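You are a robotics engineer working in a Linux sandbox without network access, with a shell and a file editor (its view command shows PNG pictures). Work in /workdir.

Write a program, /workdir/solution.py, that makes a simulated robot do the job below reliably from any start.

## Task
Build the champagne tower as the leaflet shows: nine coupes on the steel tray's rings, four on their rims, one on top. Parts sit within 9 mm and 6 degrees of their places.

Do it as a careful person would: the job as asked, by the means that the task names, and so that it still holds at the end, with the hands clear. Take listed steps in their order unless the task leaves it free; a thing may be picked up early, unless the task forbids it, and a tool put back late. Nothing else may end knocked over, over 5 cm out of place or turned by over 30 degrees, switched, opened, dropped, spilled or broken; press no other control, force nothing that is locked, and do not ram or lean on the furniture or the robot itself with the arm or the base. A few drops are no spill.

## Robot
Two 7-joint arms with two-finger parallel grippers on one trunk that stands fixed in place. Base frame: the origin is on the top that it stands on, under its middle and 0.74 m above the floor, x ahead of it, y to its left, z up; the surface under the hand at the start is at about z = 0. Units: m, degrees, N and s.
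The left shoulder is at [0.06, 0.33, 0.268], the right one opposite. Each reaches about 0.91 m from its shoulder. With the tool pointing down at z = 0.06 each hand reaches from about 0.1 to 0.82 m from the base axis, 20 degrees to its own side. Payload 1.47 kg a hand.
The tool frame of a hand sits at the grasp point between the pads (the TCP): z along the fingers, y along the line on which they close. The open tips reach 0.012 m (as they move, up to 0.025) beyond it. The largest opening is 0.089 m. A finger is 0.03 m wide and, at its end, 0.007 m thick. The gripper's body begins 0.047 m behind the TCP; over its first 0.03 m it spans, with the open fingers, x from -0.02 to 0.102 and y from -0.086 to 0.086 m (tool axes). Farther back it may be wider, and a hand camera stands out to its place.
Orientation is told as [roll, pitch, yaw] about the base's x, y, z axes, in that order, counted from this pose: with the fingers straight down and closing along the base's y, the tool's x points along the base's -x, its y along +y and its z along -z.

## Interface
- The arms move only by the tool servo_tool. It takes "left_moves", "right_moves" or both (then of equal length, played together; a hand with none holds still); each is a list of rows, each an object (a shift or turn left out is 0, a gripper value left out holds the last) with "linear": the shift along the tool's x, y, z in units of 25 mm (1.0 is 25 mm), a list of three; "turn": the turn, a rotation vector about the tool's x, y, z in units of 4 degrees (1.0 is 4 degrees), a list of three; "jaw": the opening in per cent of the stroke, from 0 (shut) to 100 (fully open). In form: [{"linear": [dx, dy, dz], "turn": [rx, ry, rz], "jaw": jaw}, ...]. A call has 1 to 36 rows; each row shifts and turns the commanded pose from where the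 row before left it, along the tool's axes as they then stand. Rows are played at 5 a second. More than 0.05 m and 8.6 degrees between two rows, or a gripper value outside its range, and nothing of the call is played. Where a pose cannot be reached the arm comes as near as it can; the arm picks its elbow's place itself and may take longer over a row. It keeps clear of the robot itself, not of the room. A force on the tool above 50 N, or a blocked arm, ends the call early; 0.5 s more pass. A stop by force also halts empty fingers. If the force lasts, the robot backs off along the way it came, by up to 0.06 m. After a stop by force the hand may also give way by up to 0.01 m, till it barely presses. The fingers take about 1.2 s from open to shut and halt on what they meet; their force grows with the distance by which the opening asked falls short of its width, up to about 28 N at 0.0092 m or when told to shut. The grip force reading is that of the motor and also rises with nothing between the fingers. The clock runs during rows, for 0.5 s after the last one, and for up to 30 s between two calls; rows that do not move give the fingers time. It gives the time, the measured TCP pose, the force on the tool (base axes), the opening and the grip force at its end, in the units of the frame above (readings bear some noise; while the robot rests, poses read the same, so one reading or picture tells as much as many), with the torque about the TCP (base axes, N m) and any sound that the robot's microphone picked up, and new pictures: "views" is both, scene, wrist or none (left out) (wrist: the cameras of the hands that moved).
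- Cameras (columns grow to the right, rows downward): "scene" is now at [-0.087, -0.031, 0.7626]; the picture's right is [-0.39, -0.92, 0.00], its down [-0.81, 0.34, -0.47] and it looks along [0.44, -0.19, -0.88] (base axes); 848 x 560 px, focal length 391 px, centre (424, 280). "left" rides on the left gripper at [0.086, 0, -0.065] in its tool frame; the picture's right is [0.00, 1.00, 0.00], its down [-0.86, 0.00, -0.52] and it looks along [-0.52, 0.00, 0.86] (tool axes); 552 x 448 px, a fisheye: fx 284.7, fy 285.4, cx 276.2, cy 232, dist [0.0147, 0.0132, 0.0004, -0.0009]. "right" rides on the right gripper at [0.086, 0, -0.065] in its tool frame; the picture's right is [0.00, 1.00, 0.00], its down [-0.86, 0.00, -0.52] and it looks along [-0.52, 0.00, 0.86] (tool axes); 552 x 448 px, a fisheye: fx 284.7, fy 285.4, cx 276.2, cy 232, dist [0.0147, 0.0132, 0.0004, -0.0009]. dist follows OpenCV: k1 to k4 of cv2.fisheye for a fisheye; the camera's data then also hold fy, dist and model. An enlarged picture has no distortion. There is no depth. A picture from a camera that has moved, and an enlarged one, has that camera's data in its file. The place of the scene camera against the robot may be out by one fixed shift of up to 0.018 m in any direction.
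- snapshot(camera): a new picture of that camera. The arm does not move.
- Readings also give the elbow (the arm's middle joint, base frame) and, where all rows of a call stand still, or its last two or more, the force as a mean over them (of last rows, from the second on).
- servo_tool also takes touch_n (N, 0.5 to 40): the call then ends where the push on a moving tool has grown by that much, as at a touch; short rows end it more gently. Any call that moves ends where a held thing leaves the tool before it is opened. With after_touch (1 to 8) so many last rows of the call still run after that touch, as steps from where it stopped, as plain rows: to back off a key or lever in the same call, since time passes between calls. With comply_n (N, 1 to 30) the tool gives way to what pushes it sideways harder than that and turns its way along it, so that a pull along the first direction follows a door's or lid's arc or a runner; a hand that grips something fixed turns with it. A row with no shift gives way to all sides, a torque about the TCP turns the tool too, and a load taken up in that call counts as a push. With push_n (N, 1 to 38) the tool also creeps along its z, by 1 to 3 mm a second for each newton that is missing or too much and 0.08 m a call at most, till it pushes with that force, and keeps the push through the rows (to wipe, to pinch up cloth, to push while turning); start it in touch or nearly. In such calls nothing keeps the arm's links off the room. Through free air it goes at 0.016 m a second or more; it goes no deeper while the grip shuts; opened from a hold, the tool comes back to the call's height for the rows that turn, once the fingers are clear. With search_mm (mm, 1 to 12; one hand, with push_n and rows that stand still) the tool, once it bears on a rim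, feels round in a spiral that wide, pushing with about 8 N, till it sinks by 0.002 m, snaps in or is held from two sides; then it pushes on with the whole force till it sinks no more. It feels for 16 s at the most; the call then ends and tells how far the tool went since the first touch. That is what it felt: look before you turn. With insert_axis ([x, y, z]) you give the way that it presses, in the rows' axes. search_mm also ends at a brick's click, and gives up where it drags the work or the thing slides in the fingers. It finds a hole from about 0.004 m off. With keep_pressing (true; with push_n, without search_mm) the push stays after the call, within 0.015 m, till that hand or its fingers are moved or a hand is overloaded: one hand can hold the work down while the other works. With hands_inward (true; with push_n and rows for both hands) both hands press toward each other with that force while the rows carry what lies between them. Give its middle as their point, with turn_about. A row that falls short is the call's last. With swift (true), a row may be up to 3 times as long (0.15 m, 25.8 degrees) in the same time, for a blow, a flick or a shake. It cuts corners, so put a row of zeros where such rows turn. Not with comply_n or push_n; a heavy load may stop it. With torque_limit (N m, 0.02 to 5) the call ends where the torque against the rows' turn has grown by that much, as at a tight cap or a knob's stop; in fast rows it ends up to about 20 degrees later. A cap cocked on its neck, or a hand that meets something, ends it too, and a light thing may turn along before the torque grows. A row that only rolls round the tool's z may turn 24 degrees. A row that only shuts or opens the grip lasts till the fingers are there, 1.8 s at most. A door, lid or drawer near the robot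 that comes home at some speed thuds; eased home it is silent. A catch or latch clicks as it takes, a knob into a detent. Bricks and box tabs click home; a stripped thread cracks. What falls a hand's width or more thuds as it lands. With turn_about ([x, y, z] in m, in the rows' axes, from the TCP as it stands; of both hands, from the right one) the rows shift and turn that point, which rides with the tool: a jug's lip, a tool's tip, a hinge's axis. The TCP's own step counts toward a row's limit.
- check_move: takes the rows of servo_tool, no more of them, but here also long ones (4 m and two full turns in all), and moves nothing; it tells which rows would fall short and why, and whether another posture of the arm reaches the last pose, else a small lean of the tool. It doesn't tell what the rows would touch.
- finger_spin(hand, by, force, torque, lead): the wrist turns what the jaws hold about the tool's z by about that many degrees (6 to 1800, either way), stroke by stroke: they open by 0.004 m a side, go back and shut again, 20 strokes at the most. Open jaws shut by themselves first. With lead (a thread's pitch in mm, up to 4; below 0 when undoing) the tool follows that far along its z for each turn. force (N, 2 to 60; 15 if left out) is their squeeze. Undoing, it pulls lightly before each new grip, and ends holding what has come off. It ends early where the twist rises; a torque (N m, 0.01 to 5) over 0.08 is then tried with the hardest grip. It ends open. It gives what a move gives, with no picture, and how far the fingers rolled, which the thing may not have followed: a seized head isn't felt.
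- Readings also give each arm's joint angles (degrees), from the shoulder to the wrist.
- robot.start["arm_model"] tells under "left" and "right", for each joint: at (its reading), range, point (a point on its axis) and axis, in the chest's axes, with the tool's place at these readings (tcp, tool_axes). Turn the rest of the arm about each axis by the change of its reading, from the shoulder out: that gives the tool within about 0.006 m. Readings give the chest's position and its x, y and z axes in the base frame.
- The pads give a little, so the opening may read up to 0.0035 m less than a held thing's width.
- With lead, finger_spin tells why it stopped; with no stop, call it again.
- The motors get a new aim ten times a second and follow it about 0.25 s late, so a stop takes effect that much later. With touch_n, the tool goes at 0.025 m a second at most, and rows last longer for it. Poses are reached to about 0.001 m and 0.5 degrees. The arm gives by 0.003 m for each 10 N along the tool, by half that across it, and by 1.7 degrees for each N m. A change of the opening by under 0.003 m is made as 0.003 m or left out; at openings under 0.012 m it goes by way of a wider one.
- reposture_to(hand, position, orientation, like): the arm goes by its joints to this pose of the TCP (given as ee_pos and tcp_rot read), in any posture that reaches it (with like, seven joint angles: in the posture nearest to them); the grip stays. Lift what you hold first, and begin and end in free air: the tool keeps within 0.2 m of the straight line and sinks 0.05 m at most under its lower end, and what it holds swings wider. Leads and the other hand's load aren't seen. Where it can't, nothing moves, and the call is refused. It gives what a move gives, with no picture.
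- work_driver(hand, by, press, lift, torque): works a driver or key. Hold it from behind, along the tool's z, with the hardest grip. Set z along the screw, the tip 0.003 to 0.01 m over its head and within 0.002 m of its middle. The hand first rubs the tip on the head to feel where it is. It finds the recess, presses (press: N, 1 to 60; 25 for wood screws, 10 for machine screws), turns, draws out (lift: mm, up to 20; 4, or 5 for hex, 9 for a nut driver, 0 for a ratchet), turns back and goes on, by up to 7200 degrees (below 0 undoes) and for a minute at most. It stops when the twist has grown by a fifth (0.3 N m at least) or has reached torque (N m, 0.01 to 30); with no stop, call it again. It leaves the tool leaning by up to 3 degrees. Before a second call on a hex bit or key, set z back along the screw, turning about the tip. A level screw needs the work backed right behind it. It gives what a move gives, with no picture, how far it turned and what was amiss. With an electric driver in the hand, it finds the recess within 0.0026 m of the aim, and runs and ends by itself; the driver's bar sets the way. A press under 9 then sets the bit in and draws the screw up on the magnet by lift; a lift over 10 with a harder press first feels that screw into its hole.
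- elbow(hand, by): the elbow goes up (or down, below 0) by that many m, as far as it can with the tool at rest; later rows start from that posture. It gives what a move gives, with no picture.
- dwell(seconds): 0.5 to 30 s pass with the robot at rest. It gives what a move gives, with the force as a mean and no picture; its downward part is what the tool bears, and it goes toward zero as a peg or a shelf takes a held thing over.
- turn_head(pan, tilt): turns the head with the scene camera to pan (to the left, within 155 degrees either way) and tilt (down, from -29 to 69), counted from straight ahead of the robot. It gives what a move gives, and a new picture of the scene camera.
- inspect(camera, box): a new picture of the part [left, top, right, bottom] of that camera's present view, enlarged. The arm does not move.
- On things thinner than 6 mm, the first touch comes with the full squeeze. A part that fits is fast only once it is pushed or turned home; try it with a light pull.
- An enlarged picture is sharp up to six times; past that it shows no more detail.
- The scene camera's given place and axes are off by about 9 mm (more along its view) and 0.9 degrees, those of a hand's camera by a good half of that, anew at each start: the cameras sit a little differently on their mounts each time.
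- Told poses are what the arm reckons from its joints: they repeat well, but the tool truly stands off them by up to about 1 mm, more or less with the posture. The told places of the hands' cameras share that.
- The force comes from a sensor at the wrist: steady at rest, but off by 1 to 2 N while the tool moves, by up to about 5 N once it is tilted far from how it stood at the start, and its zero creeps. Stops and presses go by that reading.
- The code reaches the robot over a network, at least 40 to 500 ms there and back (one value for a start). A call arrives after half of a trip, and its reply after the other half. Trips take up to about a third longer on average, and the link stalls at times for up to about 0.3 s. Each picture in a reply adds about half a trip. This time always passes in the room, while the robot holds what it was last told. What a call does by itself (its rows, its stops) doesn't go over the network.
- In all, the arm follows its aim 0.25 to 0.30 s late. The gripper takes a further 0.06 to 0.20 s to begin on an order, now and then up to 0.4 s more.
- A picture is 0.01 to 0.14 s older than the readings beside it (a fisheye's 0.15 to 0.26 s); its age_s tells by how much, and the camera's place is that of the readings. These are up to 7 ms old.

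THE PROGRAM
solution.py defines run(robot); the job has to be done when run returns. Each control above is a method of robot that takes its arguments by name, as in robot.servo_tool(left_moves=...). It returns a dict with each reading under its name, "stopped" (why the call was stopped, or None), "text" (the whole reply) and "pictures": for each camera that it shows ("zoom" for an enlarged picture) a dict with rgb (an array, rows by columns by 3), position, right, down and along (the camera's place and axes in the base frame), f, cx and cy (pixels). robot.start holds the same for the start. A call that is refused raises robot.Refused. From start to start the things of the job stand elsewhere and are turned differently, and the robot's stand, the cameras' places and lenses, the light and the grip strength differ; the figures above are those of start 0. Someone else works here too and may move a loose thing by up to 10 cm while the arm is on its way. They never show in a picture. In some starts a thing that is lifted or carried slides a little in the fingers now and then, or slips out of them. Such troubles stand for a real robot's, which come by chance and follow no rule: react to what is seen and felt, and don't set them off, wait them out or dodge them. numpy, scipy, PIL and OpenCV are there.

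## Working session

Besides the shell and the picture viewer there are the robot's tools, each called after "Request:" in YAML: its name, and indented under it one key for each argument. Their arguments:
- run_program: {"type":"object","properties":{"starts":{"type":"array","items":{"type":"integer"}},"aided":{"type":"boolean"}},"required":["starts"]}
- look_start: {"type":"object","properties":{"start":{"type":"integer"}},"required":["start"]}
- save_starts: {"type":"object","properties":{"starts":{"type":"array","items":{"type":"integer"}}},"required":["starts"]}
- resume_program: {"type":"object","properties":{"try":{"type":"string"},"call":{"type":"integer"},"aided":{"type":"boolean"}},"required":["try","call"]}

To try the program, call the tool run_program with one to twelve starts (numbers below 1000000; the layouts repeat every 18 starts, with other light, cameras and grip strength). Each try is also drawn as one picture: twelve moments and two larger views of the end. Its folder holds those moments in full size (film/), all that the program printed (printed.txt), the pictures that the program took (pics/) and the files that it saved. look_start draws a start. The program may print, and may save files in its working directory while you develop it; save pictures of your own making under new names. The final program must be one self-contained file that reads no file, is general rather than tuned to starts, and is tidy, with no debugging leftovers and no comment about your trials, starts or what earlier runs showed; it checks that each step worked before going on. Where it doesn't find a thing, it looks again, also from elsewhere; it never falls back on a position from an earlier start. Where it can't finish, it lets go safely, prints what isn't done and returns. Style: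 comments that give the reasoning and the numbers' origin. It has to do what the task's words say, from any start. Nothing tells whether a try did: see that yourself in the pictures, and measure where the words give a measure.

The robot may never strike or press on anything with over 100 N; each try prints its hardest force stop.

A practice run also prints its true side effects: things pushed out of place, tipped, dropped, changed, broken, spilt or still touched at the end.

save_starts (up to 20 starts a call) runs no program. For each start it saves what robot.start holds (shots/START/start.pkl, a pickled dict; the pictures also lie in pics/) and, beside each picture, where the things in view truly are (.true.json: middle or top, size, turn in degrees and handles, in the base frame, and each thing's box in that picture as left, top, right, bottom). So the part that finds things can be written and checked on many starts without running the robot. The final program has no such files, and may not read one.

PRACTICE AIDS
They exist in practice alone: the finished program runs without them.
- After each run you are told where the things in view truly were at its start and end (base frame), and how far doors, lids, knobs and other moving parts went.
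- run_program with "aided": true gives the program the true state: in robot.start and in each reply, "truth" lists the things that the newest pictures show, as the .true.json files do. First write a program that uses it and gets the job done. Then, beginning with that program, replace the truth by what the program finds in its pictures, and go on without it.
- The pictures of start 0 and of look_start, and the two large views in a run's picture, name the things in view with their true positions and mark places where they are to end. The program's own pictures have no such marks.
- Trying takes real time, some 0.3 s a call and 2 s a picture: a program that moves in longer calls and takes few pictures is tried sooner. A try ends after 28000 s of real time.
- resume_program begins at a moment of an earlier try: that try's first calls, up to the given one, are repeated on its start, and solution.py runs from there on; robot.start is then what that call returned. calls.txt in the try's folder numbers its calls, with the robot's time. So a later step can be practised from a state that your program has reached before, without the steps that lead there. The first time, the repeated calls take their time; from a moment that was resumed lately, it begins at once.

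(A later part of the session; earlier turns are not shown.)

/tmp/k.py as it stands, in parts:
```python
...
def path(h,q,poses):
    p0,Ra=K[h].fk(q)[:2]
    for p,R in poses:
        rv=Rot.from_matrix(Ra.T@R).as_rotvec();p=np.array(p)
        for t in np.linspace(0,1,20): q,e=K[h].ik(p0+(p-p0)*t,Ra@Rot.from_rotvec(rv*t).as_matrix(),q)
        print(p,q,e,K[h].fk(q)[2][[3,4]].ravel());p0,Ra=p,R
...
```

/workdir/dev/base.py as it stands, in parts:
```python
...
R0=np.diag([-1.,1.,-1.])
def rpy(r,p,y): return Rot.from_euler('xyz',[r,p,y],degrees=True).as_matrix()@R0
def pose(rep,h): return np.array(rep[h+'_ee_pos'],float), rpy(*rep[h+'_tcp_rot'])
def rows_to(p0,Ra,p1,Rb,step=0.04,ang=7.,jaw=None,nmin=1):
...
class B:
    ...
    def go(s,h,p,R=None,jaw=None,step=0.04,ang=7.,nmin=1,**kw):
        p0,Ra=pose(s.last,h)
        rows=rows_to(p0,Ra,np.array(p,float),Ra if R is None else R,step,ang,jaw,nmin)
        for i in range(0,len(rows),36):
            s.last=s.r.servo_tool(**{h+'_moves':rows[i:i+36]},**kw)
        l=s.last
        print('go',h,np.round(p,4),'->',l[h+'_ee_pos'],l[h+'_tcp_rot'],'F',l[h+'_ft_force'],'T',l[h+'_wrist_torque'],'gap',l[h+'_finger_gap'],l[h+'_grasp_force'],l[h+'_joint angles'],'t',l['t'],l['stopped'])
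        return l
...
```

View /tmp/a.png

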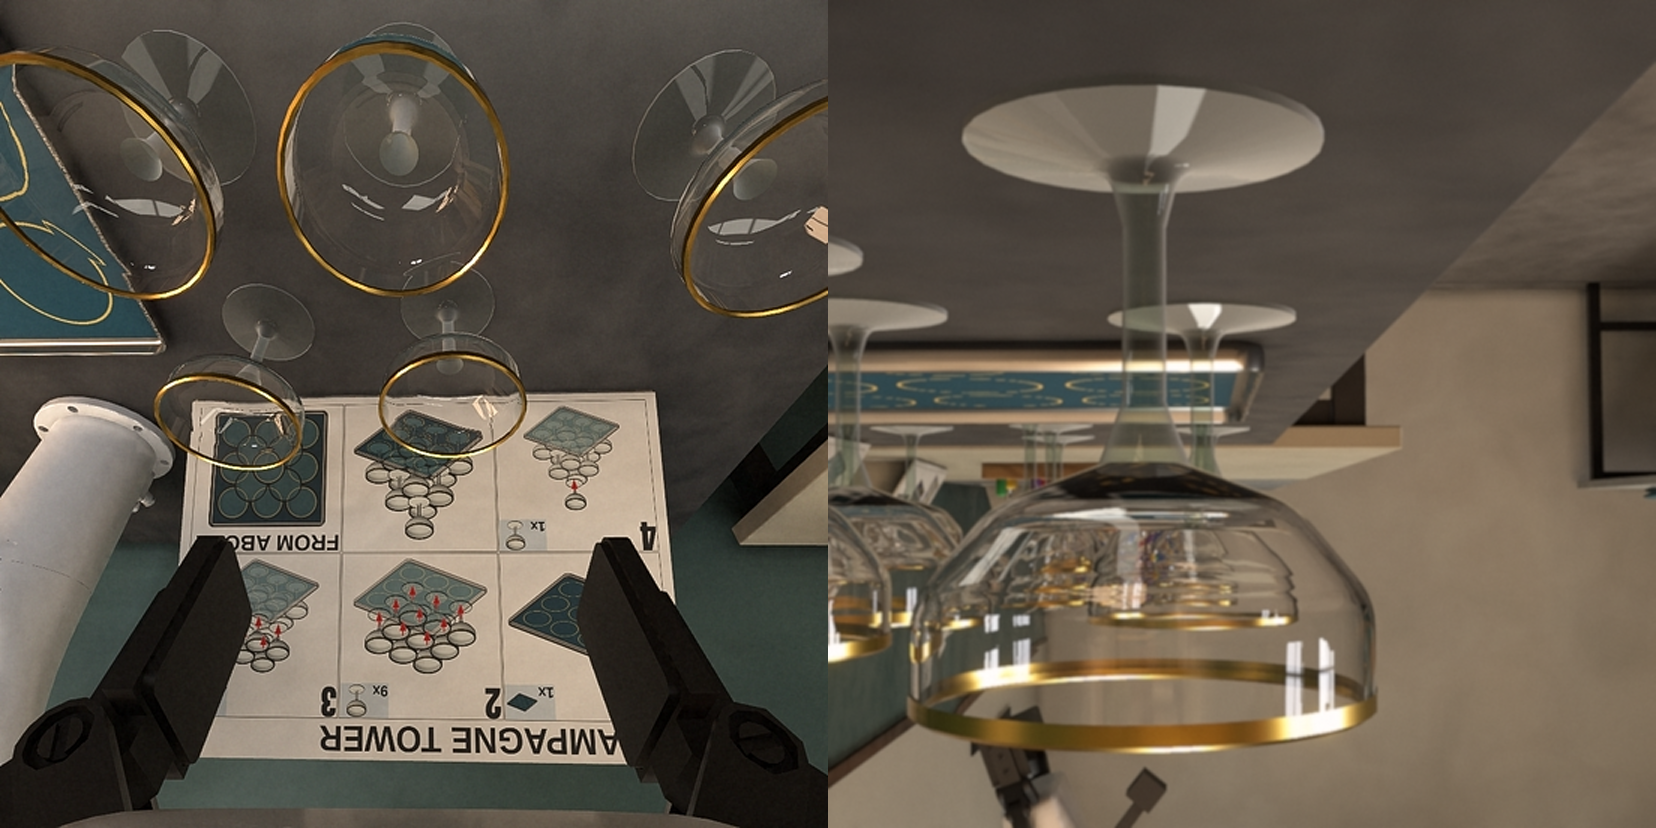

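View /tmp/b.png

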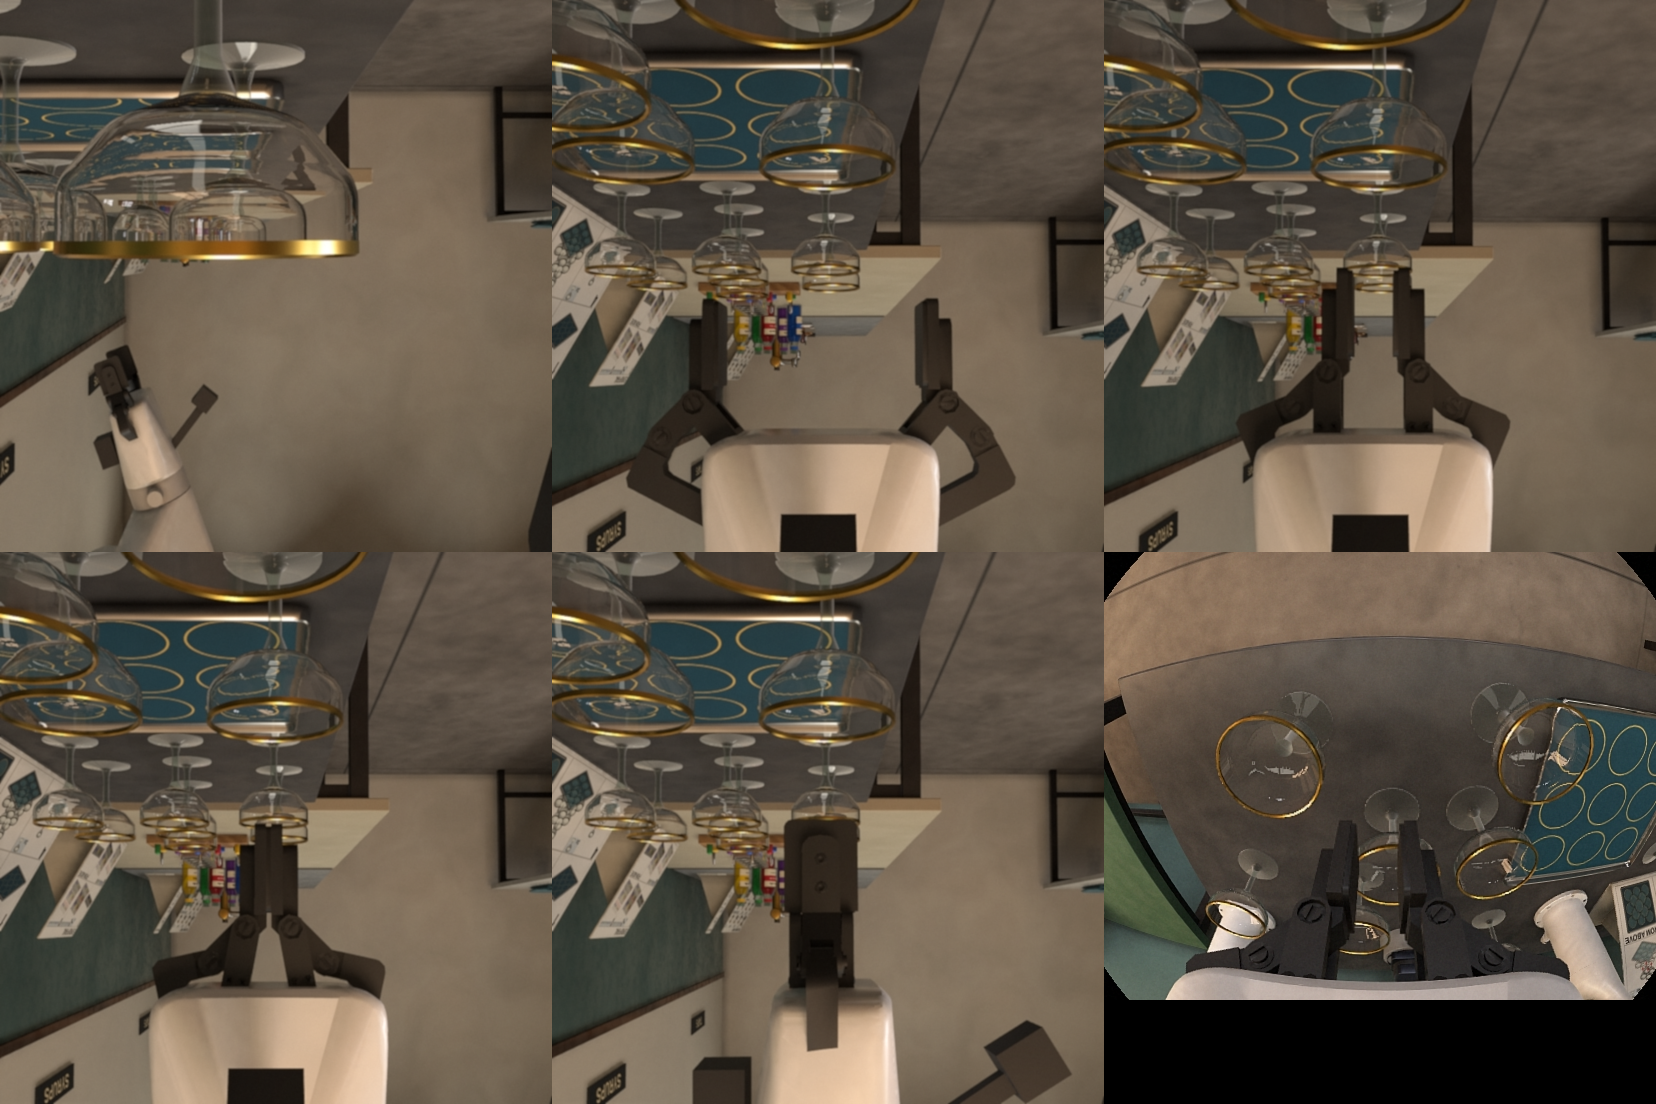

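```bash
cd /workdir; cat dev/base.py > solution.py; cat >> solution.py <<'E'
def run(robot):
    b=B(robot)
    def tr(r):
        for t in r.get('truth',[]):
            if 'coupe' in t['name'] and np.hypot(t['centre'][0]-.452,t['centre'][1]-.136)<.05: print('   TRUE',t)
    b.go('right',[0.07,-0.73,0.36],jaw=22)
    b.go('left',[0.45,0.2,0.28],rpy(0,0,90))
    b.go('left',[0.55,0.36,0.25],rpy(0,0,179))
    b.go('left',[0.50,0.36,0.22],rpy(0,0,-90))
    b.go('left',[0.452,0.27,0.145],rpy(0,-56,-90))
    b.go('right',[0.33,-0.55,0.30],rpy(0,0,90),views='wrist')
    b.go('right',[0.335,-0.28,0.22],rpy(0,0,80),views='wrist')
    b.go('right',[0.32,-0.3,0.28],rpy(0,0,179),views='wrist')
    b.go('right',[0.335,-0.3,0.17],rpy(0,0,179),views='wrist')
    b.go('right',[0.335,-0.32,0.22],rpy(0,0,-80),views='wrist')
    b.go('right',[0.35,0.0,0.30],rpy(0,0,-120),views='wrist')
    # pinch at the -x side, camera toward -y
    c=np.array([.452,.136])
    R=rpy(0,0,90)
    b.go('right',[0.40,0.1,0.25],rpy(0,0,179))
    p=[c[0]-.0418,c[1]]
    tr(b.go('right',p+[0.17],R,views='wrist'))
    tr(b.go('right',p+[0.121],R,step=.01,views='wrist'))
    robot.inspect(camera='left',box=[166,150,386,350])
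    b.go('right',p+[0.121],R,jaw=0,nmin=4)
    tr(robot.snapshot(camera='right'))
    robot.inspect(camera='left',box=[166,150,386,350])
    print(robot.dwell(seconds=1)['right_ft_force'])
    tr(b.go('right',p+[0.141],R,step=.005,views='wrist'))
    r=robot.dwell(seconds=1);print(r['right_ft_force'],r['right_wrist_torque'])
    robot.inspect(camera='left',box=[166,150,386,350])
    tr(b.go('right',p+[0.28],R,views='wrist'))
    tr(b.go('right',[0.3,-0.3,0.28],rpy(0,0,170),views='wrist'))
    tr(b.go('right',[0.3,-0.3,0.15],rpy(0,0,170),views='wrist'))
    b.go('right',[0.3,-0.3,0.28],rpy(0,0,170))
    tr(b.go('right',p+[0.28],R,views='wrist'))
    tr(b.go('right',p+[0.131],R,views='wrist'))
    robot.inspect(camera='left',box=[166,150,386,350])
    for i in range(14):
        b.last=r=robot.servo_tool(right_moves=[{'linear':[0,0,.04]},{},{},{}])
        print(r['right_ee_pos'],r['right_ft_force'],r['right_wrist_torque'])
        if r['right_ft_force'][2]>2: break
    tr(robot.snapshot(camera='right'))
    b.last=robot.servo_tool(right_moves=[{'jaw':22},{},{}],views='wrist');tr(b.last)
    tr(b.go('right',p+[0.2],R,step=.02,views='wrist'))
E
```

```text
(no output)
```

Request:
run_program:
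  starts: [0]
  aided: true

```text
start 0: the program ran to its end; ended at 78 s after 43 calls; force stops 0; side effects: none; picture: runs/005_start0/film.png
truly, at the start (base frame, m): square steel tray middle [0.335, -0.3, 0.007], turned 90.0 degrees; gold-rimmed coupe middle [0.224, 0.25, 0.055], turned -16.0 degrees; gold-rimmed coupe middle [0.205, 0.084, 0.055], turned 165.0 degrees; gold-rimmed coupe middle [0.333, 0.037, 0.055], turned -180.0 degrees; gold-rimmed coupe middle [0.452, 0.136, 0.055], turned 83.0 degrees; gold-rimmed coupe middle [0.059, -0.16, 0.055], turned -137.0 degrees; gold-rimmed coupe middle [0.335, -0.068, 0.055], turned -48.0 degrees; gold-rimmed coupe middle [0.463, -0.082, 0.055], turned -3.0 degrees; gold-rimmed coupe middle [0.321, -0.814, 0.055], turned 149.0 degrees; gold-rimmed coupe middle [0.212, -0.677, 0.055], turned 52.0 degrees; gold-rimmed coupe middle [0.335, -0.65, 0.055], turned 100.0 degrees; gold-rimmed coupe middle [0.468, -0.706, 0.055], turned 6.0 degrees; gold-rimmed coupe middle [0.199, -0.537, 0.055], turned 174.0 degrees; gold-rimmed coupe middle [0.335, -0.532, 0.055], turned -149.0 degrees; gold-rimmed coupe middle [0.461, -0.529, 0.055], turned -112.0 degrees; leaflet middle [0.027, -0.655, 0.133], turned 91.0 degrees
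truly, at the end (base frame, m): square steel tray middle [0.335, -0.3, 0.007], turned 90.0 degrees; gold-rimmed coupe middle [0.224, 0.25, 0.055], turned -16.0 degrees; gold-rimmed coupe middle [0.205, 0.084, 0.055], turned 165.0 degrees; gold-rimmed coupe middle [0.333, 0.037, 0.055], turned -180.0 degrees; gold-rimmed coupe middle [0.451, 0.138, 0.055], turned 84.0 degrees; gold-rimmed coupe middle [0.059, -0.16, 0.055], turned -137.0 degrees; gold-rimmed coupe middle [0.335, -0.068, 0.055], turned -48.0 degrees; gold-rimmed coupe middle [0.463, -0.082, 0.055], turned -3.0 degrees; gold-rimmed coupe middle [0.321, -0.814, 0.055], turned 149.0 degrees; gold-rimmed coupe middle [0.212, -0.677, 0.055], turned 52.0 degrees; gold-rimmed coupe middle [0.335, -0.65, 0.055], turned 100.0 degrees; gold-rimmed coupe middle [0.468, -0.706, 0.055], turned 6.0 degrees; gold-rimmed coupe middle [0.199, -0.537, 0.055], turned 174.0 degrees; gold-rimmed coupe middle [0.335, -0.532, 0.055], turned -149.0 degrees; gold-rimmed coupe middle [0.461, -0.529, 0.055], turned -112.0 degrees
.1, -1.6] T [-0.07, 0.02, -0.01] gap 0.0065 28.3 [20.8, -48.8, -9.5, 146.7, -7.3, 82.0, 25.7] t 49.8 None
go right [ 0.3  -0.3   0.15] -> [0.2998, -0.3, 0.1495] [0.0, 0.2, 169.9] F [-0.3, 0.1, -1.8] T [-0.08, -0.01, 0.0] gap 0.0065 27.9 [19.6, -44.8, -13.1, 166.3, -10.8, 58.0, 26.1] t 51.2 None
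go right [ 0.3  -0.3   0.28] -> [0.3006, -0.3003, 0.2801] [0.0, -0.2, 170.4] F [0.0, 0.1, -1.7] T [-0.06, 0.02, 0.0] gap 0.0065 28.2 [21.3, -49.0, -10.0, 146.8, -7.5, 82.1, 25.4] t 52.7 None
go right [0.4102 0.136  0.28  ] -> [0.4109, 0.1345, 0.2818] [0.0, -0.2, 89.8] F [0.0, 0.0, -1.5] T [0.0, 0.05, 0.0] gap 0.0065 27.8 [30.9, 23.2, 28.7, 80.6, -11.0, 78.8, 149.8] t 56.5 None
   TRUE {'name': 'gold-rimmed coupe', 'centre': [0.451, 0.136, 0.216], 'size': [0.088, 0.088, 0.111], 'yaw': 85.0, 'tilt': 0, 'foot_top_z': [0.16, 0.271]}
go right [0.4102 0.136  0.131 ] -> [0.4105, 0.1365, 0.1304] [0.0, -0.2, 89.9] F [-0.1, 0.0, -1.4] T [0.01, 0.05, 0.0] gap 0.0065 28.2 [31.9, 29.3, 25.2, 96.8, -14.3, 56.9, 152.3] t 58.7 None
   TRUE {'name': 'gold-rimmed coupe', 'centre': [0.451, 0.138, 0.064], 'size': [0.088, 0.088, 0.111], 'yaw': 85.0, 'tilt': 0, 'foot_top_z': [0.008, 0.12]}
[0.4105, 0.1364, 0.1299] [0.2, -0.1, -1.3] [0.01, 0.08, 0.0]
[0.4106, 0.1367, 0.129] [0.0, -0.1, -1.5] [0.01, 0.06, 0.0]
[0.4107, 0.1364, 0.1277] [0.1, 0.1, -1.3] [-0.02, 0.07, 0.0]
[0.4106, 0.1366, 0.127] [0.2, 0.2, -1.4] [-0.04, 0.08, -0.01]
[0.4107, 0.1366, 0.1256] [0.1, 0.1, -1.4] [-0.02, 0.08, 0.0]
[0.4105, 0.1365, 0.1249] [0.1, 0.2, -1.5] [-0.04, 0.08, 0.0]
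[0.4102, 0.1363, 0.1238] [0.1, -0.1, -1.4] [0.01, 0.07, 0.0]
[0.4106, 0.1366, 0.1229] [0.1, 0.1, -1.5] [-0.02, 0.08, 0.0]
[0.4105, 0.1366, 0.1222] [0.0, 0.1, -1.2] [-0.03, 0.06, -0.01]
[0.4104, 0.1371, 0.122] [0.0, 0.2, 1.0] [0.09, -0.02, 0.01]
[0.4103, 0.1371, 0.1218] [-0.7, -0.7, 2.4] [0.09, -0.02, 0.0]
   TRUE {'name': 'gold-rimmed coupe', 'centre': [0.451, 0.138, 0.056], 'size': [0.088, 0.088, 0.111], 'yaw': 85.0, 'tilt': 0, 'foot_top_z': [0.0, 0.111]}
   TRUE {'name': 'gold-rimmed coupe', 'centre': [0.451, 0.138, 0.055], 'size': [0.088, 0.088, 0.111], 'yaw': 84.0, 'tilt': 0, 'foot_top_z': [0.0, 0.111]}
go right [0.4102 0.136  0.2   ] -> [0.41, 0.1357, 0.198] [0.0, 0.0, 89.9] F [-0.1, 0.0, -0.3] T [0.0, -0.01, -0.01] gap 0.0199 0.1 [32.2, 25.0, 25.7, 91.4, -11.6, 66.2, 150.5] t 78.1 None
   TRUE {'name': 'gold-rimmed coupe', 'centre': [0.451, 0.138, 0.055], 'size': [0.088, 0.088, 0.111], 'yaw': 84.0, 'tilt': 0, 'foot_top_z': [0.0, 0.111]}
```

```bash
cd /workdir/runs/005_start0; sed -n 6,24p printed.txt | cut -c1-230; ls pics | grep png | tr '\n' ' '; cd pics; python3 -c "
import cv2,glob,numpy as np
z=[cv2.imread(f) for f in sorted(glob.glob('*zoom.png'))]
r=[cv2.imread(f) for f in sorted(glob.glob('*right.png'))]
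print(len(z),len(r))
cv2.imwrite('/tmp/b.png',np.vstack([np.hstack([x[::-1,::-1] for x in z[0:3]]),np.hstack([r[7],r[9],r[13]]),np.hstack([r[2],r[3],r[4]])]))
"
```

```text
go right [ 0.33 -0.55  0.3 ] -> [0.3302, -0.5491, 0.3005] [0.1, 0.1, 90.0] F [0.1, 0.0, 0.2] T [-0.01, 0.01, -0.01] gap 0.0196 0.0 [-56.2, -26.5, 14.0, 129.5, 6.3, 76.4, 44.9] t 16.5 None
go right [ 0.335 -0.28   0.22 ] -> [0.3336, -0.2802, 0.2195] [-0.3, -0.1, 80.0] F [0.0, -0.2, 0.0] T [0.03, 0.0, -0.01] gap 0.0196 0.0 [-38.9, -52.5, 39.6, 150.2, 31.4, 76.7, 80.0] t 18.9 None
go right [ 0.32 -0.3   0.28] -> [0.321, -0.3007, 0.2802] [0.0, 0.0, 179.0] F [0.0, 0.1, -0.2] T [-0.01, 0.0, 0.0] gap 0.0196 0.1 [-14.8, -45.6, 15.2, 144.4, 11.0, 80.4, -4.9] t 22.5 None
go right [ 0.335 -0.3    0.17 ] -> [0.3343, -0.2996, 0.1701] [0.0, -0.2, 178.9] F [0.0, 0.3, 0.6] T [-0.03, 0.0, 0.0] gap 0.0196 0.0 [-14.7, -38.2, 20.3, 158.2, 14.5, 59.2, -4.9] t 23.8 None
go right [ 0.335 -0.32   0.22 ] -> [0.3353, -0.3205, 0.219] [0.1, 0.2, -79.6] F [0.0, 0.0, -0.2] T [0.01, 0.0, -0.01] gap 0.0196 0.1 [6.2, -39.7, -3.8, 152.5, -2.4, 67.2, -96.2] t 27.4 None
go right [0.35 0.   0.3 ] -> [0.3511, 0.0007, 0.2994] [0.1, -0.2, -120.3] F [-0.1, -0.4, 0.0] T [0.07, -0.02, -0.01] gap 0.0196 0.1 [11.0, -9.1, 35.0, 113.2, 5.3, 74.5, -15.4] t 29.9 None
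go right [0.4  0.1  0.25] -> [0.3998, 0.0995, 0.2493] [0.2, -0.2, 179.2] F [-0.1, 0.0, 0.0] T [0.01, -0.02, -0.01] gap 0.0196 0.0 [18.2, 18.0, 39.0, 94.8, -11.8, 71.7, 60.4] t 32.5 None
go right [0.4102 0.136  0.17  ] -> [0.4109, 0.1362, 0.17] [0.0, 0.1, 89.8] F [-0.1, -0.1, 0.1] T [0.02, -0.02, 0.0] gap 0.0196 0.2 [34.7, 26.2, 22.3, 93.8, -11.0, 62.2, 150.2] t 35.9 None
   TRUE {'name': 'gold-rimmed coupe', 'centre': [0.452, 0.136, 0.055], 'size': [0.088, 0.088, 0.111], 'yaw': 83.0, 'tilt': 0, 'foot_top_z': [0.0, 0.111]}
go right [0.4102 0.136  0.121 ] -> [0.4103, 0.1363, 0.1218] [0.0, 0.0, 89.9] F [0.1, -0.1, -0.1] T [0.02, 0.02, 0.0] gap 0.0196 0.1 [33.6, 29.7, 23.2, 97.2, -13.7, 55.8, 151.9] t 37.5 None
   TRUE {'name': 'gold-rimmed coupe', 'centre': [0.452, 0.136, 0.055], 'size': [0.088, 0.088, 0.111], 'yaw': 83.0, 'tilt': 0, 'foot_top_z': [0.0, 0.111]}
go right [0.4102 0.136  0.121 ] -> [0.4101, 0.1361, 0.1215] [-0.2, -0.5, 89.9] F [-0.3, -0.3, 2.4] T [-0.09, 0.02, 0.0] gap 0.0065 27.4 [33.4, 29.4, 23.3, 97.9, -13.5, 55.0, 151.8] t 39.6 None
   TRUE {'name': 'gold-rimmed coupe', 'centre': [0.451, 0.138, 0.055], 'size': [0.088, 0.088, 0.111], 'yaw': 85.0, 'tilt': 0, 'foot_top_z': [0.0, 0.111]}
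[0.0, 0.1, 2.1]
go right [0.4102 0.136  0.141 ] -> [0.4094, 0.1355, 0.14] [0.1, 0.0, 90.4] F [0.1, 0.1, -1.8] T [-0.02, 0.07, -0.01] gap 0.0065 27.6 [33.4, 28.2, 23.6, 96.3, -12.8, 58.2, 150.8] t 42.8 None
   TRUE {'name': 'gold-rimmed coupe', 'centre': [0.45, 0.137, 0.074], 'size': [0.088, 0.088, 0.111], 'yaw': 85.0, 'tilt': 1, 'foot_top_z': [0.018, 0.13]}
[0.0, -0.1, -1.7] [0.01, 0.06, -0.01]
go right [0.4102 0.136  0.28  ] -> [0.4107, 0.1373, 0.2806] [-0.2, 0.3, 89.8] F [0.1, -0.2, -1.5] T [0.02, 0.07, 0.0] gap 0.0065 27.5 [35.0, 23.4, 23.9, 79.6, -9.8, 79.1, 149.2] t 46.0 None
   TRUE {'name': 'gold-rimmed coupe', 'centre': [0.452, 0.138, 0.214], 'size': [0.088, 0.088, 0.111], 'yaw': 84.0, 'tilt': 1, 'foot_top_z': [0.158, 0.27]}
000_left.png 000_right.png 000_scene.png 008_right.png 009_right.png 011_right.png 012_right.png 013_right.png 015_right.png 018_right.png 019_right.png 020_zoom.png 023_right.png 024_zoom.png 026_right.png 029_zoom.png 030_right.png 031_right.png 033_right.png 035_right.png 037_right.png 038_zoom.png 053_right.png 054_right.png 055_right.png 4 19
```

View /tmp/b.png

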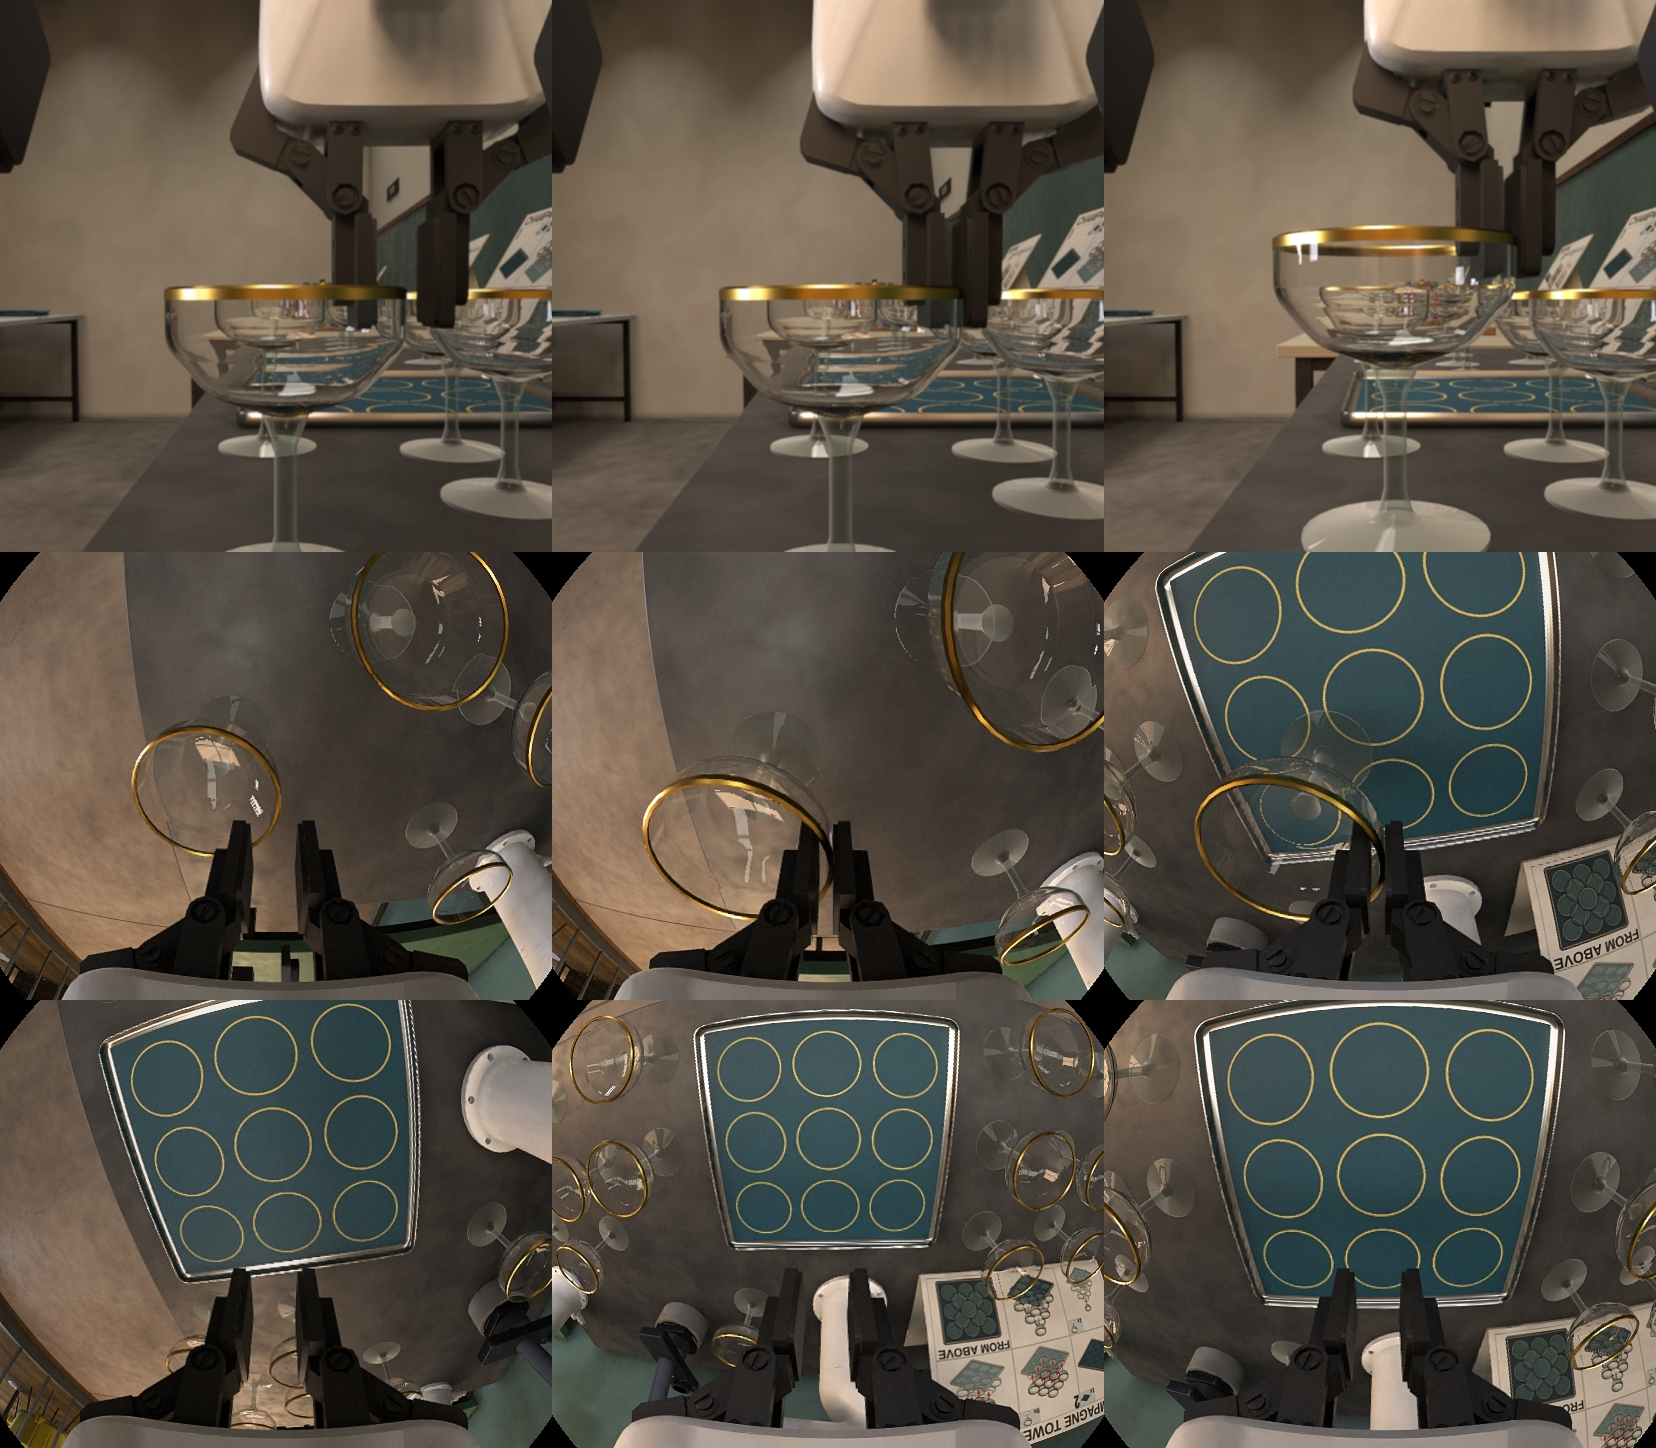

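```bash
cd /workdir; cat > dev/vis0.py <<'E'
import numpy as np, cv2, json, glob
from scipy.spatial.transform import Rotation as Rot
from scipy.optimize import least_squares
from scipy.ndimage import map_coordinates
def load(f):
    d=json.load(open(f[:-4]+'.json'));d['rgb']=cv2.imread(f)[:,:,::-1].copy();return d
def goldness(rgb):
    a=cv2.GaussianBlur(rgb.astype(np.float32),(0,0),0.6)
    return np.log(0.6*a[...,0]+0.4*a[...,1]+25)-np.log(a[...,2]+25)
def yellow(rgb):
    a=cv2.GaussianBlur(rgb.astype(np.float32),(0,0),0.6)
    return 0.6*a[...,0]+0.4*a[...,1]-a[...,2]
E
cat > /tmp/g.py <<'E'
import sys;sys.path.insert(0,'dev')
from vis0 import *
rows=[]
for f in ['runs/005_start0/pics/033_right.png','runs/005_start0/pics/011_right.png','shots/7/pics/000_left.png']:
    p=load(f);g=goldness(p['rgb']);y=yellow(p['rgb'])
    k=cv2.getStructuringElement(cv2.MORPH_ELLIPSE,(17,17))
    th=cv2.morphologyEx(g,cv2.MORPH_TOPHAT,k);ty=cv2.morphologyEx(y,cv2.MORPH_TOPHAT,k)
    c=lambda a:cv2.cvtColor(np.clip(a,0,255).astype(np.uint8),cv2.COLOR_GRAY2BGR)
    rows.append(np.hstack([p['rgb'][:,:,::-1],c(th*300),c(ty*2.5)]))
cv2.imwrite('/tmp/b.png',np.vstack(rows))
E
python3 /tmp/g.py
```

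```text
(no output)
```

View /tmp/b.png

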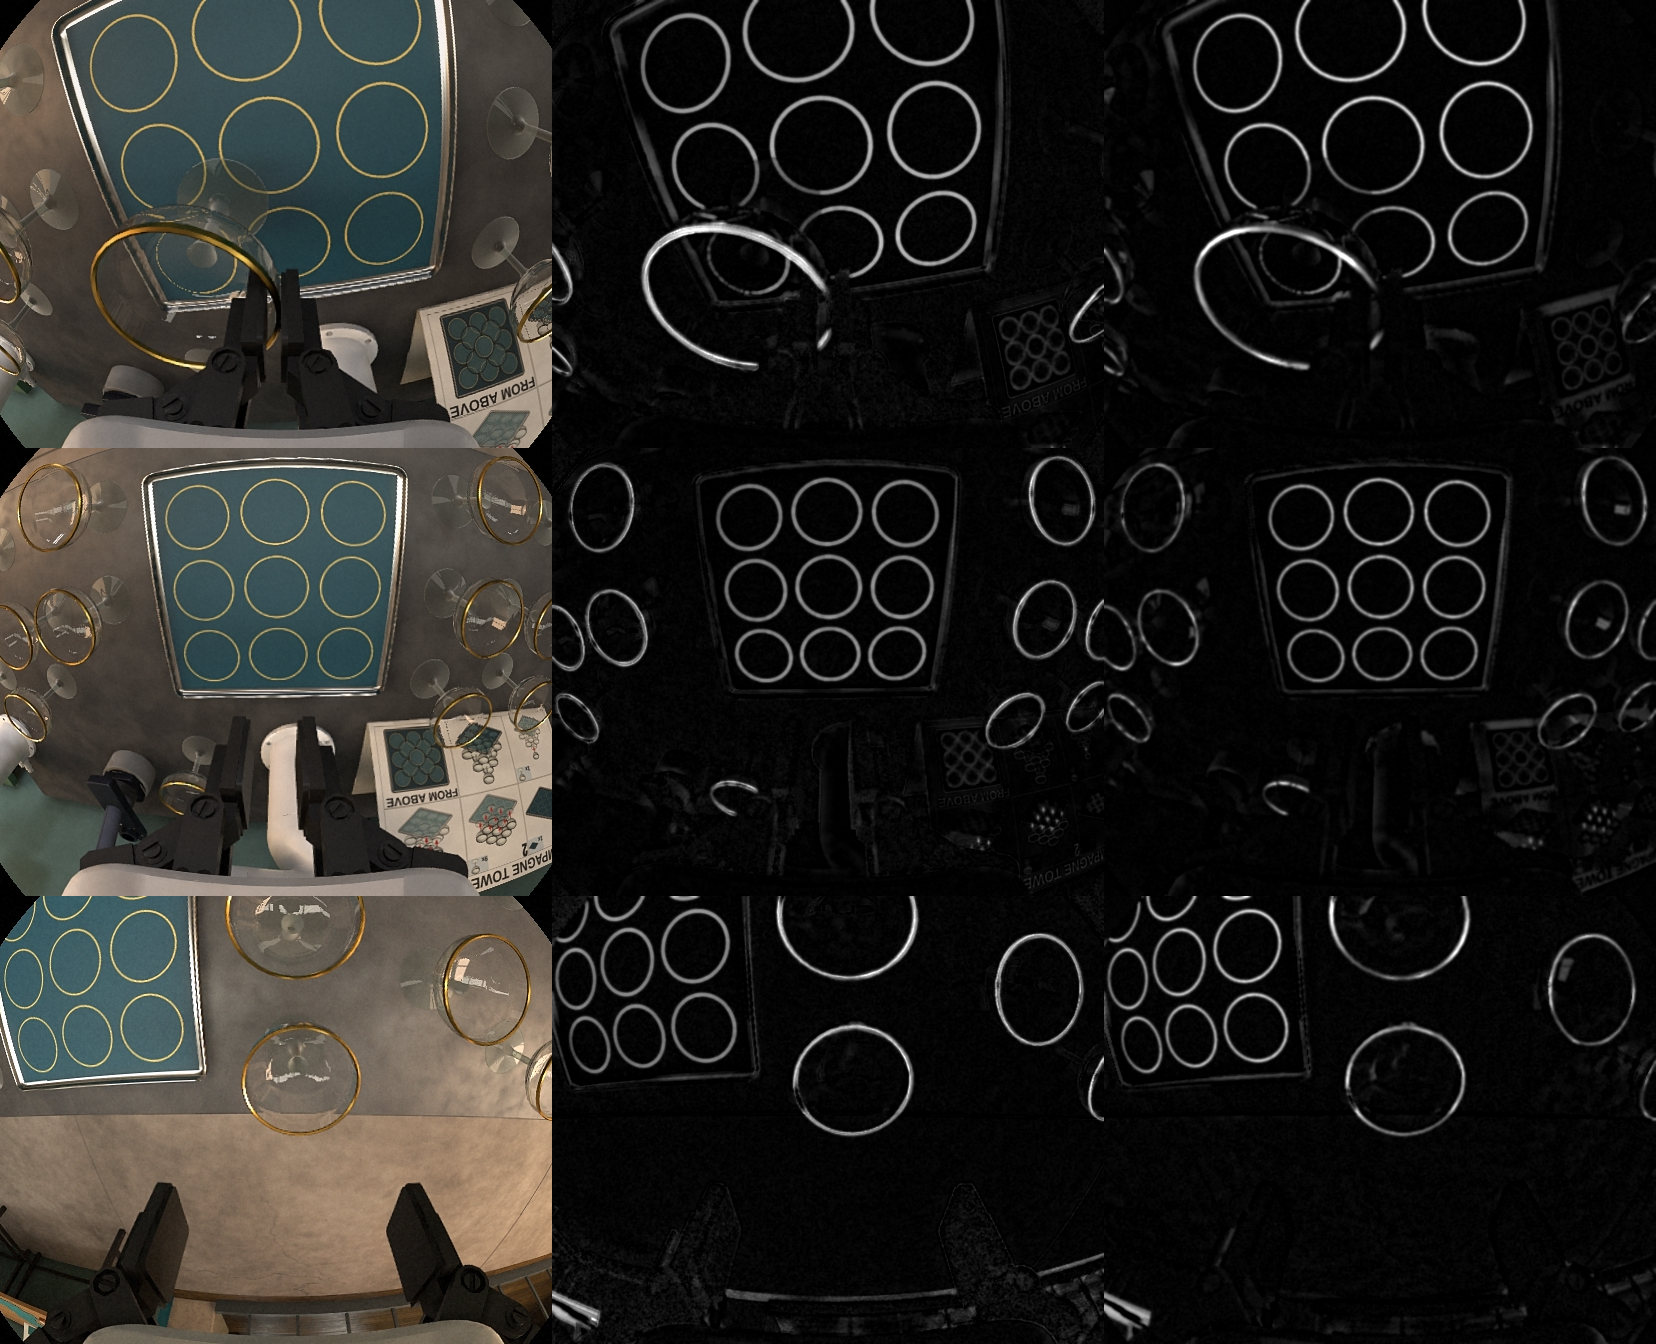

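```bash
cd /workdir; cat >> dev/vis0.py <<'E'
class View:
    def __init__(s,p):
        s.p=p;s.C0=np.array(p['position'],float)
        M=np.array([p['right'],p['down'],p['along']],float).T;u,_,v=np.linalg.svd(M);s.R0=u@v
        s.g=cv2.morphologyEx(goldness(p['rgb']),cv2.MORPH_TOPHAT,cv2.getStructuringElement(cv2.MORPH_ELLIPSE,(19,19)))
    def project(s,X,cal):
        R=s.R0@Rot.from_rotvec(cal[3:6]).as_matrix();C=s.C0+s.R0@cal[:3]
        x=(X-C)@R;r=np.hypot(x[...,0],x[...,1])+1e-12;th=np.arctan2(r,x[...,2]);k=s.p['dist'];t2=th*th
        d=th*(1+t2*(k[0]+t2*(k[1]+t2*(k[2]+t2*k[3]))))/r
        if len(cal)>6: d=d*(1+cal[6]+cal[9]*t2)
        o=cal[7:9] if len(cal)>6 else 0
        return np.stack([s.p['f']*d*x[...,0]+s.p['cx'],s.p['fy']*d*x[...,1]+s.p['cy']],-1)+o
    def trace(s,X,cal,reach):
        u=s.project(X,cal);t=np.roll(u,-1,0)-np.roll(u,1,0);n=np.c_[-t[:,1],t[:,0]];n/=np.linalg.norm(n,axis=1)[:,None]
        o=np.arange(-reach-8,reach+8.01,.25)
        q=u[:,None]+o[None,:,None]*n[:,None]
        v=map_coordinates(s.g,[q[...,1],q[...,0]],order=1,cval=np.nan)
        idx=[];pts=[];W=[]
        for i,a in enumerate(v):
            if np.isnan(a).any(): continue
            j=np.argmax(np.where(abs(o)<=reach,a*(1-.3*(o/reach)**2),-1))
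            if a[j]<.2: continue
            lo=np.flatnonzero(a[:j]<a[j]/2);hi=np.flatnonzero(a[j:]<a[j]/2)
            if not len(lo) or not len(hi): continue
            l=lo[-1];h=hi[0]+j
            e0=np.interp(a[j]/2,a[l:l+2],o[l:l+2]);e1=np.interp(-a[j]/2,-a[h-1:h+1],o[h-1:h+1])
            idx.append(i);pts.append(u[i]+n[i]*(e0+e1)/2);W.append(e1-e0)
        return np.array(idx,int),np.array(pts).reshape(-1,2),n[idx],np.array(W)
A=np.linspace(0,2*np.pi,72,endpoint=False);U=np.c_[np.cos(A),np.sin(A),0*A]
E
cat > /tmp/c.py <<'E'
import sys;sys.path.insert(0,'dev')
from vis0 import *
np.set_printoptions(precision=5,suppress=True,linewidth=150)
V=[View(load(f'runs/005_start0/pics/{n:03d}_right.png')) for n in (8,9,11,12,13,15)]
cs=np.array([t['centre'][:2] for t in json.load(open('shots/0/pics/000_scene.true.json'))['things'] if 'coupe' in t['name']])
for nc in (6,10):
  x=np.r_[.335,-.3,0,.004,.091,.038,.043,.1087,cs.ravel(),np.zeros(nc)]
  def circ(x):
    c,s=np.cos(x[2]),np.sin(x[2])
    L=[np.r_[x[0]+x[4]*(c*i-s*j),x[1]+x[4]*(s*i+c*j),x[3]]+x[5]*U for i in(-1,0,1) for j in(-1,0,1)]
    return np.array(L+[np.r_[p,x[7]]+x[6]*U for p in x[8:36].reshape(-1,2)])
  for reach in (9,6,3,2,2):
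    X=circ(x);obs=[]
    for v in V:
        o=[(k*72+i,p,n) for k in range(len(X)) for i,p,n,w in [v.trace(X[k],x[36:],reach)] if len(i)>35 and (k<9 or np.hypot(*(X[k].mean(0)-v.C0)[:2])<.3)]
        obs.append([np.concatenate(z) for z in zip(*o)])
    def res(x):
        X=circ(x).reshape(-1,3)
        return np.concatenate([((v.project(X[i],x[36:])-p)*n).sum(1) for v,(i,p,n) in zip(V,obs)]+[(x[8:36]-cs.ravel())*10])
    r=least_squares(res,x,loss='cauchy',f_scale=max(.4,reach/5),x_scale=1e-3);x=r.x
  print(x[:8],x[36:],len(r.fun),np.median(abs(r.fun)),sep='\n');print(((x[8:36].reshape(-1,2)-cs)*1e3).round(1).T)
  k=0
  for i,p,n in obs: print(np.median(abs(r.fun[k:k+len(i)])).round(2),end=' ');k+=len(i)
  print()
E
python3 /tmp/c.py
```

```text
[ 0.33513 -0.29944 -0.00289 -0.18227  0.09307  0.0387   0.04297 -0.07349]
[ 0.00147 -0.09235  0.15095  0.01159 -0.0056   0.0025 ]
4379
0.34808739786999365
[[ 2.   2.   1.1  0.   0.   0.4 -1.2  0.   2.8  3.   3.9  2.   2.2  1.2]
 [ 1.7  2.4  2.   0.   0.   1.3  0.1  0.   1.1  1.6  2.5  0.8  1.6  1.8]]
0.32 0.21 0.41 0.56 0.72 0.22 
[ 0.33491 -0.29927 -0.00084 -0.16496  0.09308  0.03869  0.04303 -0.05693]
[ 0.00357 -0.08209  0.13954 -0.02214  0.00413  0.00309 -0.01273  4.53576 10.31943  0.0009 ]
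4375
0.2841443183297185
[[ 3.5  2.   1.1  0.   0.   0.8  0.6  0.   3.1  2.6  3.2  1.6  1.2  1.6]
 [ 3.2  3.2  1.3  0.   0.   0.6 -0.1  0.   1.   2.2  1.9  1.   0.9  1.9]]
0.41 0.23 0.2 0.84 0.35 0.23 
```

```bash
cd /workdir; cat > dev/base2.py <<'E'
SH={'left':np.array([.06,.33]),'right':np.array([.06,-.33])}
class B2:
    def __init__(s,robot):
        s.r=robot;s.last=robot.start;s.cmd={h:pose(s.last,h) for h in SH}
    def pol(s,h,p,R):
        d=p[:2]-SH[h];az=np.degrees(np.arctan2(d[1],d[0]));cam=np.degrees(np.arctan2(R[1,0],R[0,0]))
        return np.array([np.hypot(*d),az,p[2],(cam-az+180)%360-180])
    def cart(s,h,q):
        a=np.radians(q[1]);return np.r_[SH[h]+q[0]*np.array([np.cos(a),np.sin(a)]),q[2]],rpy(0,0,q[1]+q[3]+180)
    def go(s,h,p,cam,jaw=None,step=.04,still=3,**kw):
        a=s.pol(h,*s.cmd[h]);b=s.pol(h,np.array(p,float),rpy(0,0,cam+180));d=b-a
        n=int(np.ceil(max(1,np.linalg.norm([d[0],np.radians(d[1])*max(a[0],b[0]),d[2]])/step,abs(d[1]+d[3])/7.5)))
        rows=[]
        for t in np.linspace(0,1,n+1)[1:]:
            q=s.cart(h,a+d*t);rows+=rows_to(*s.cmd[h],*q,1,100,jaw);s.cmd[h]=q
        rows+=[{}]*still
        for i in range(0,len(rows),36):
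            s.last=l=s.r.servo_tool(**{h+'_moves':rows[i:i+36]},**(kw if i+36>=len(rows) else {}))
        print(h,np.round(p,3),cam,'err',((l[h+'_ee_pos']-s.cmd[h][0])*1e3).round(1),np.round(l[h+'_tcp_rot'],1),'F',l[h+'_ft_force'],'gap',l[h+'_finger_gap'],np.round(l[h+'_joint angles']),l['stopped'],[x for x in l['text'].split('\n') if 'hand' in x or 'sound' in x])
        return l
E
cat dev/base.py dev/base2.py > solution.py; cat >> solution.py <<'E'
def run(robot):
    b=B2(robot)
    def tr(r,c):
        for t in r.get('truth',[]):
            if 'coupe' in t['name'] and np.hypot(t['centre'][0]-c[0],t['centre'][1]-c[1])<.05: print('   TRUE',t['centre'],t['tilt'],t['foot_top_z'])
    W=dict(views='wrist')
    b.go('right',[0.07,-0.73,0.36],180,jaw=22)
    b.go('left',[0.30,0.05,0.36],0,**W)
    b.go('left',[0.30,-0.15,0.36],20,**W)
    b.go('left',[0.27,0.54,0.35],45,**W)
    robot.turn_head(pan=70,tilt=45)
    b.go('right',[0.30,-0.66,0.33],-50,**W)
    b.go('right',[0.335,-0.38,0.30],-90,**W)
    b.go('right',[0.35,-0.3,0.30],0,**W)
    b.go('right',[0.335,-0.22,0.30],90,**W)
    b.go('right',[0.33,0.0,0.33],50,**W)
    b.go('right',[0.33,0.15,0.30],-10,**W)
    c=np.array([.333,.037]);p=[c[0]-.041*.707,c[1]+.041*.707]
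    for z in (.123,.119,.117,.115):
        b.go('right',p+[.16],45)
        b.go('right',p+[z],45,step=.01)
        tr(b.go('right',p+[z],45,jaw=0,**W),c)
        tr(b.go('right',p+[z+.02],45,step=.005,**W),c)
        b.go('right',p+[z+.001],45,step=.005)
        tr(b.go('right',p+[z+.001],45,jaw=22,**W),c)
    b.go('right',p+[.26],45)
    b.go('right',[.059,-.119,.26],0,**W)
    b.go('right',[.059,-.119,.16],0,**W)
    b.go('right',[.059,-.119,.121],0,step=.01)
    tr(b.go('right',[.059,-.119,.121],0,jaw=0,**W),[.059,-.16])
    b.go('right',[.059,-.119,.26],0,views='both')
    b.go('right',[.283,-.3,.26],-90,**W)
    b.go('right',[.283,-.3,.128],-90,**W)
    for i in range(12):
        r=b.go('right',[.283,-.3,.127-.0007*i],-90,still=2)
        if r['right_ft_force'][2]>-.5: break
    tr(b.go('right',[.283,-.3,.127-.0007*i],-90,jaw=22,**W),[.242,-.3])
    tr(b.go('right',[.283,-.3,.2],-90,step=.02,**W),[.242,-.3])
E
```

```text
(no output)
```

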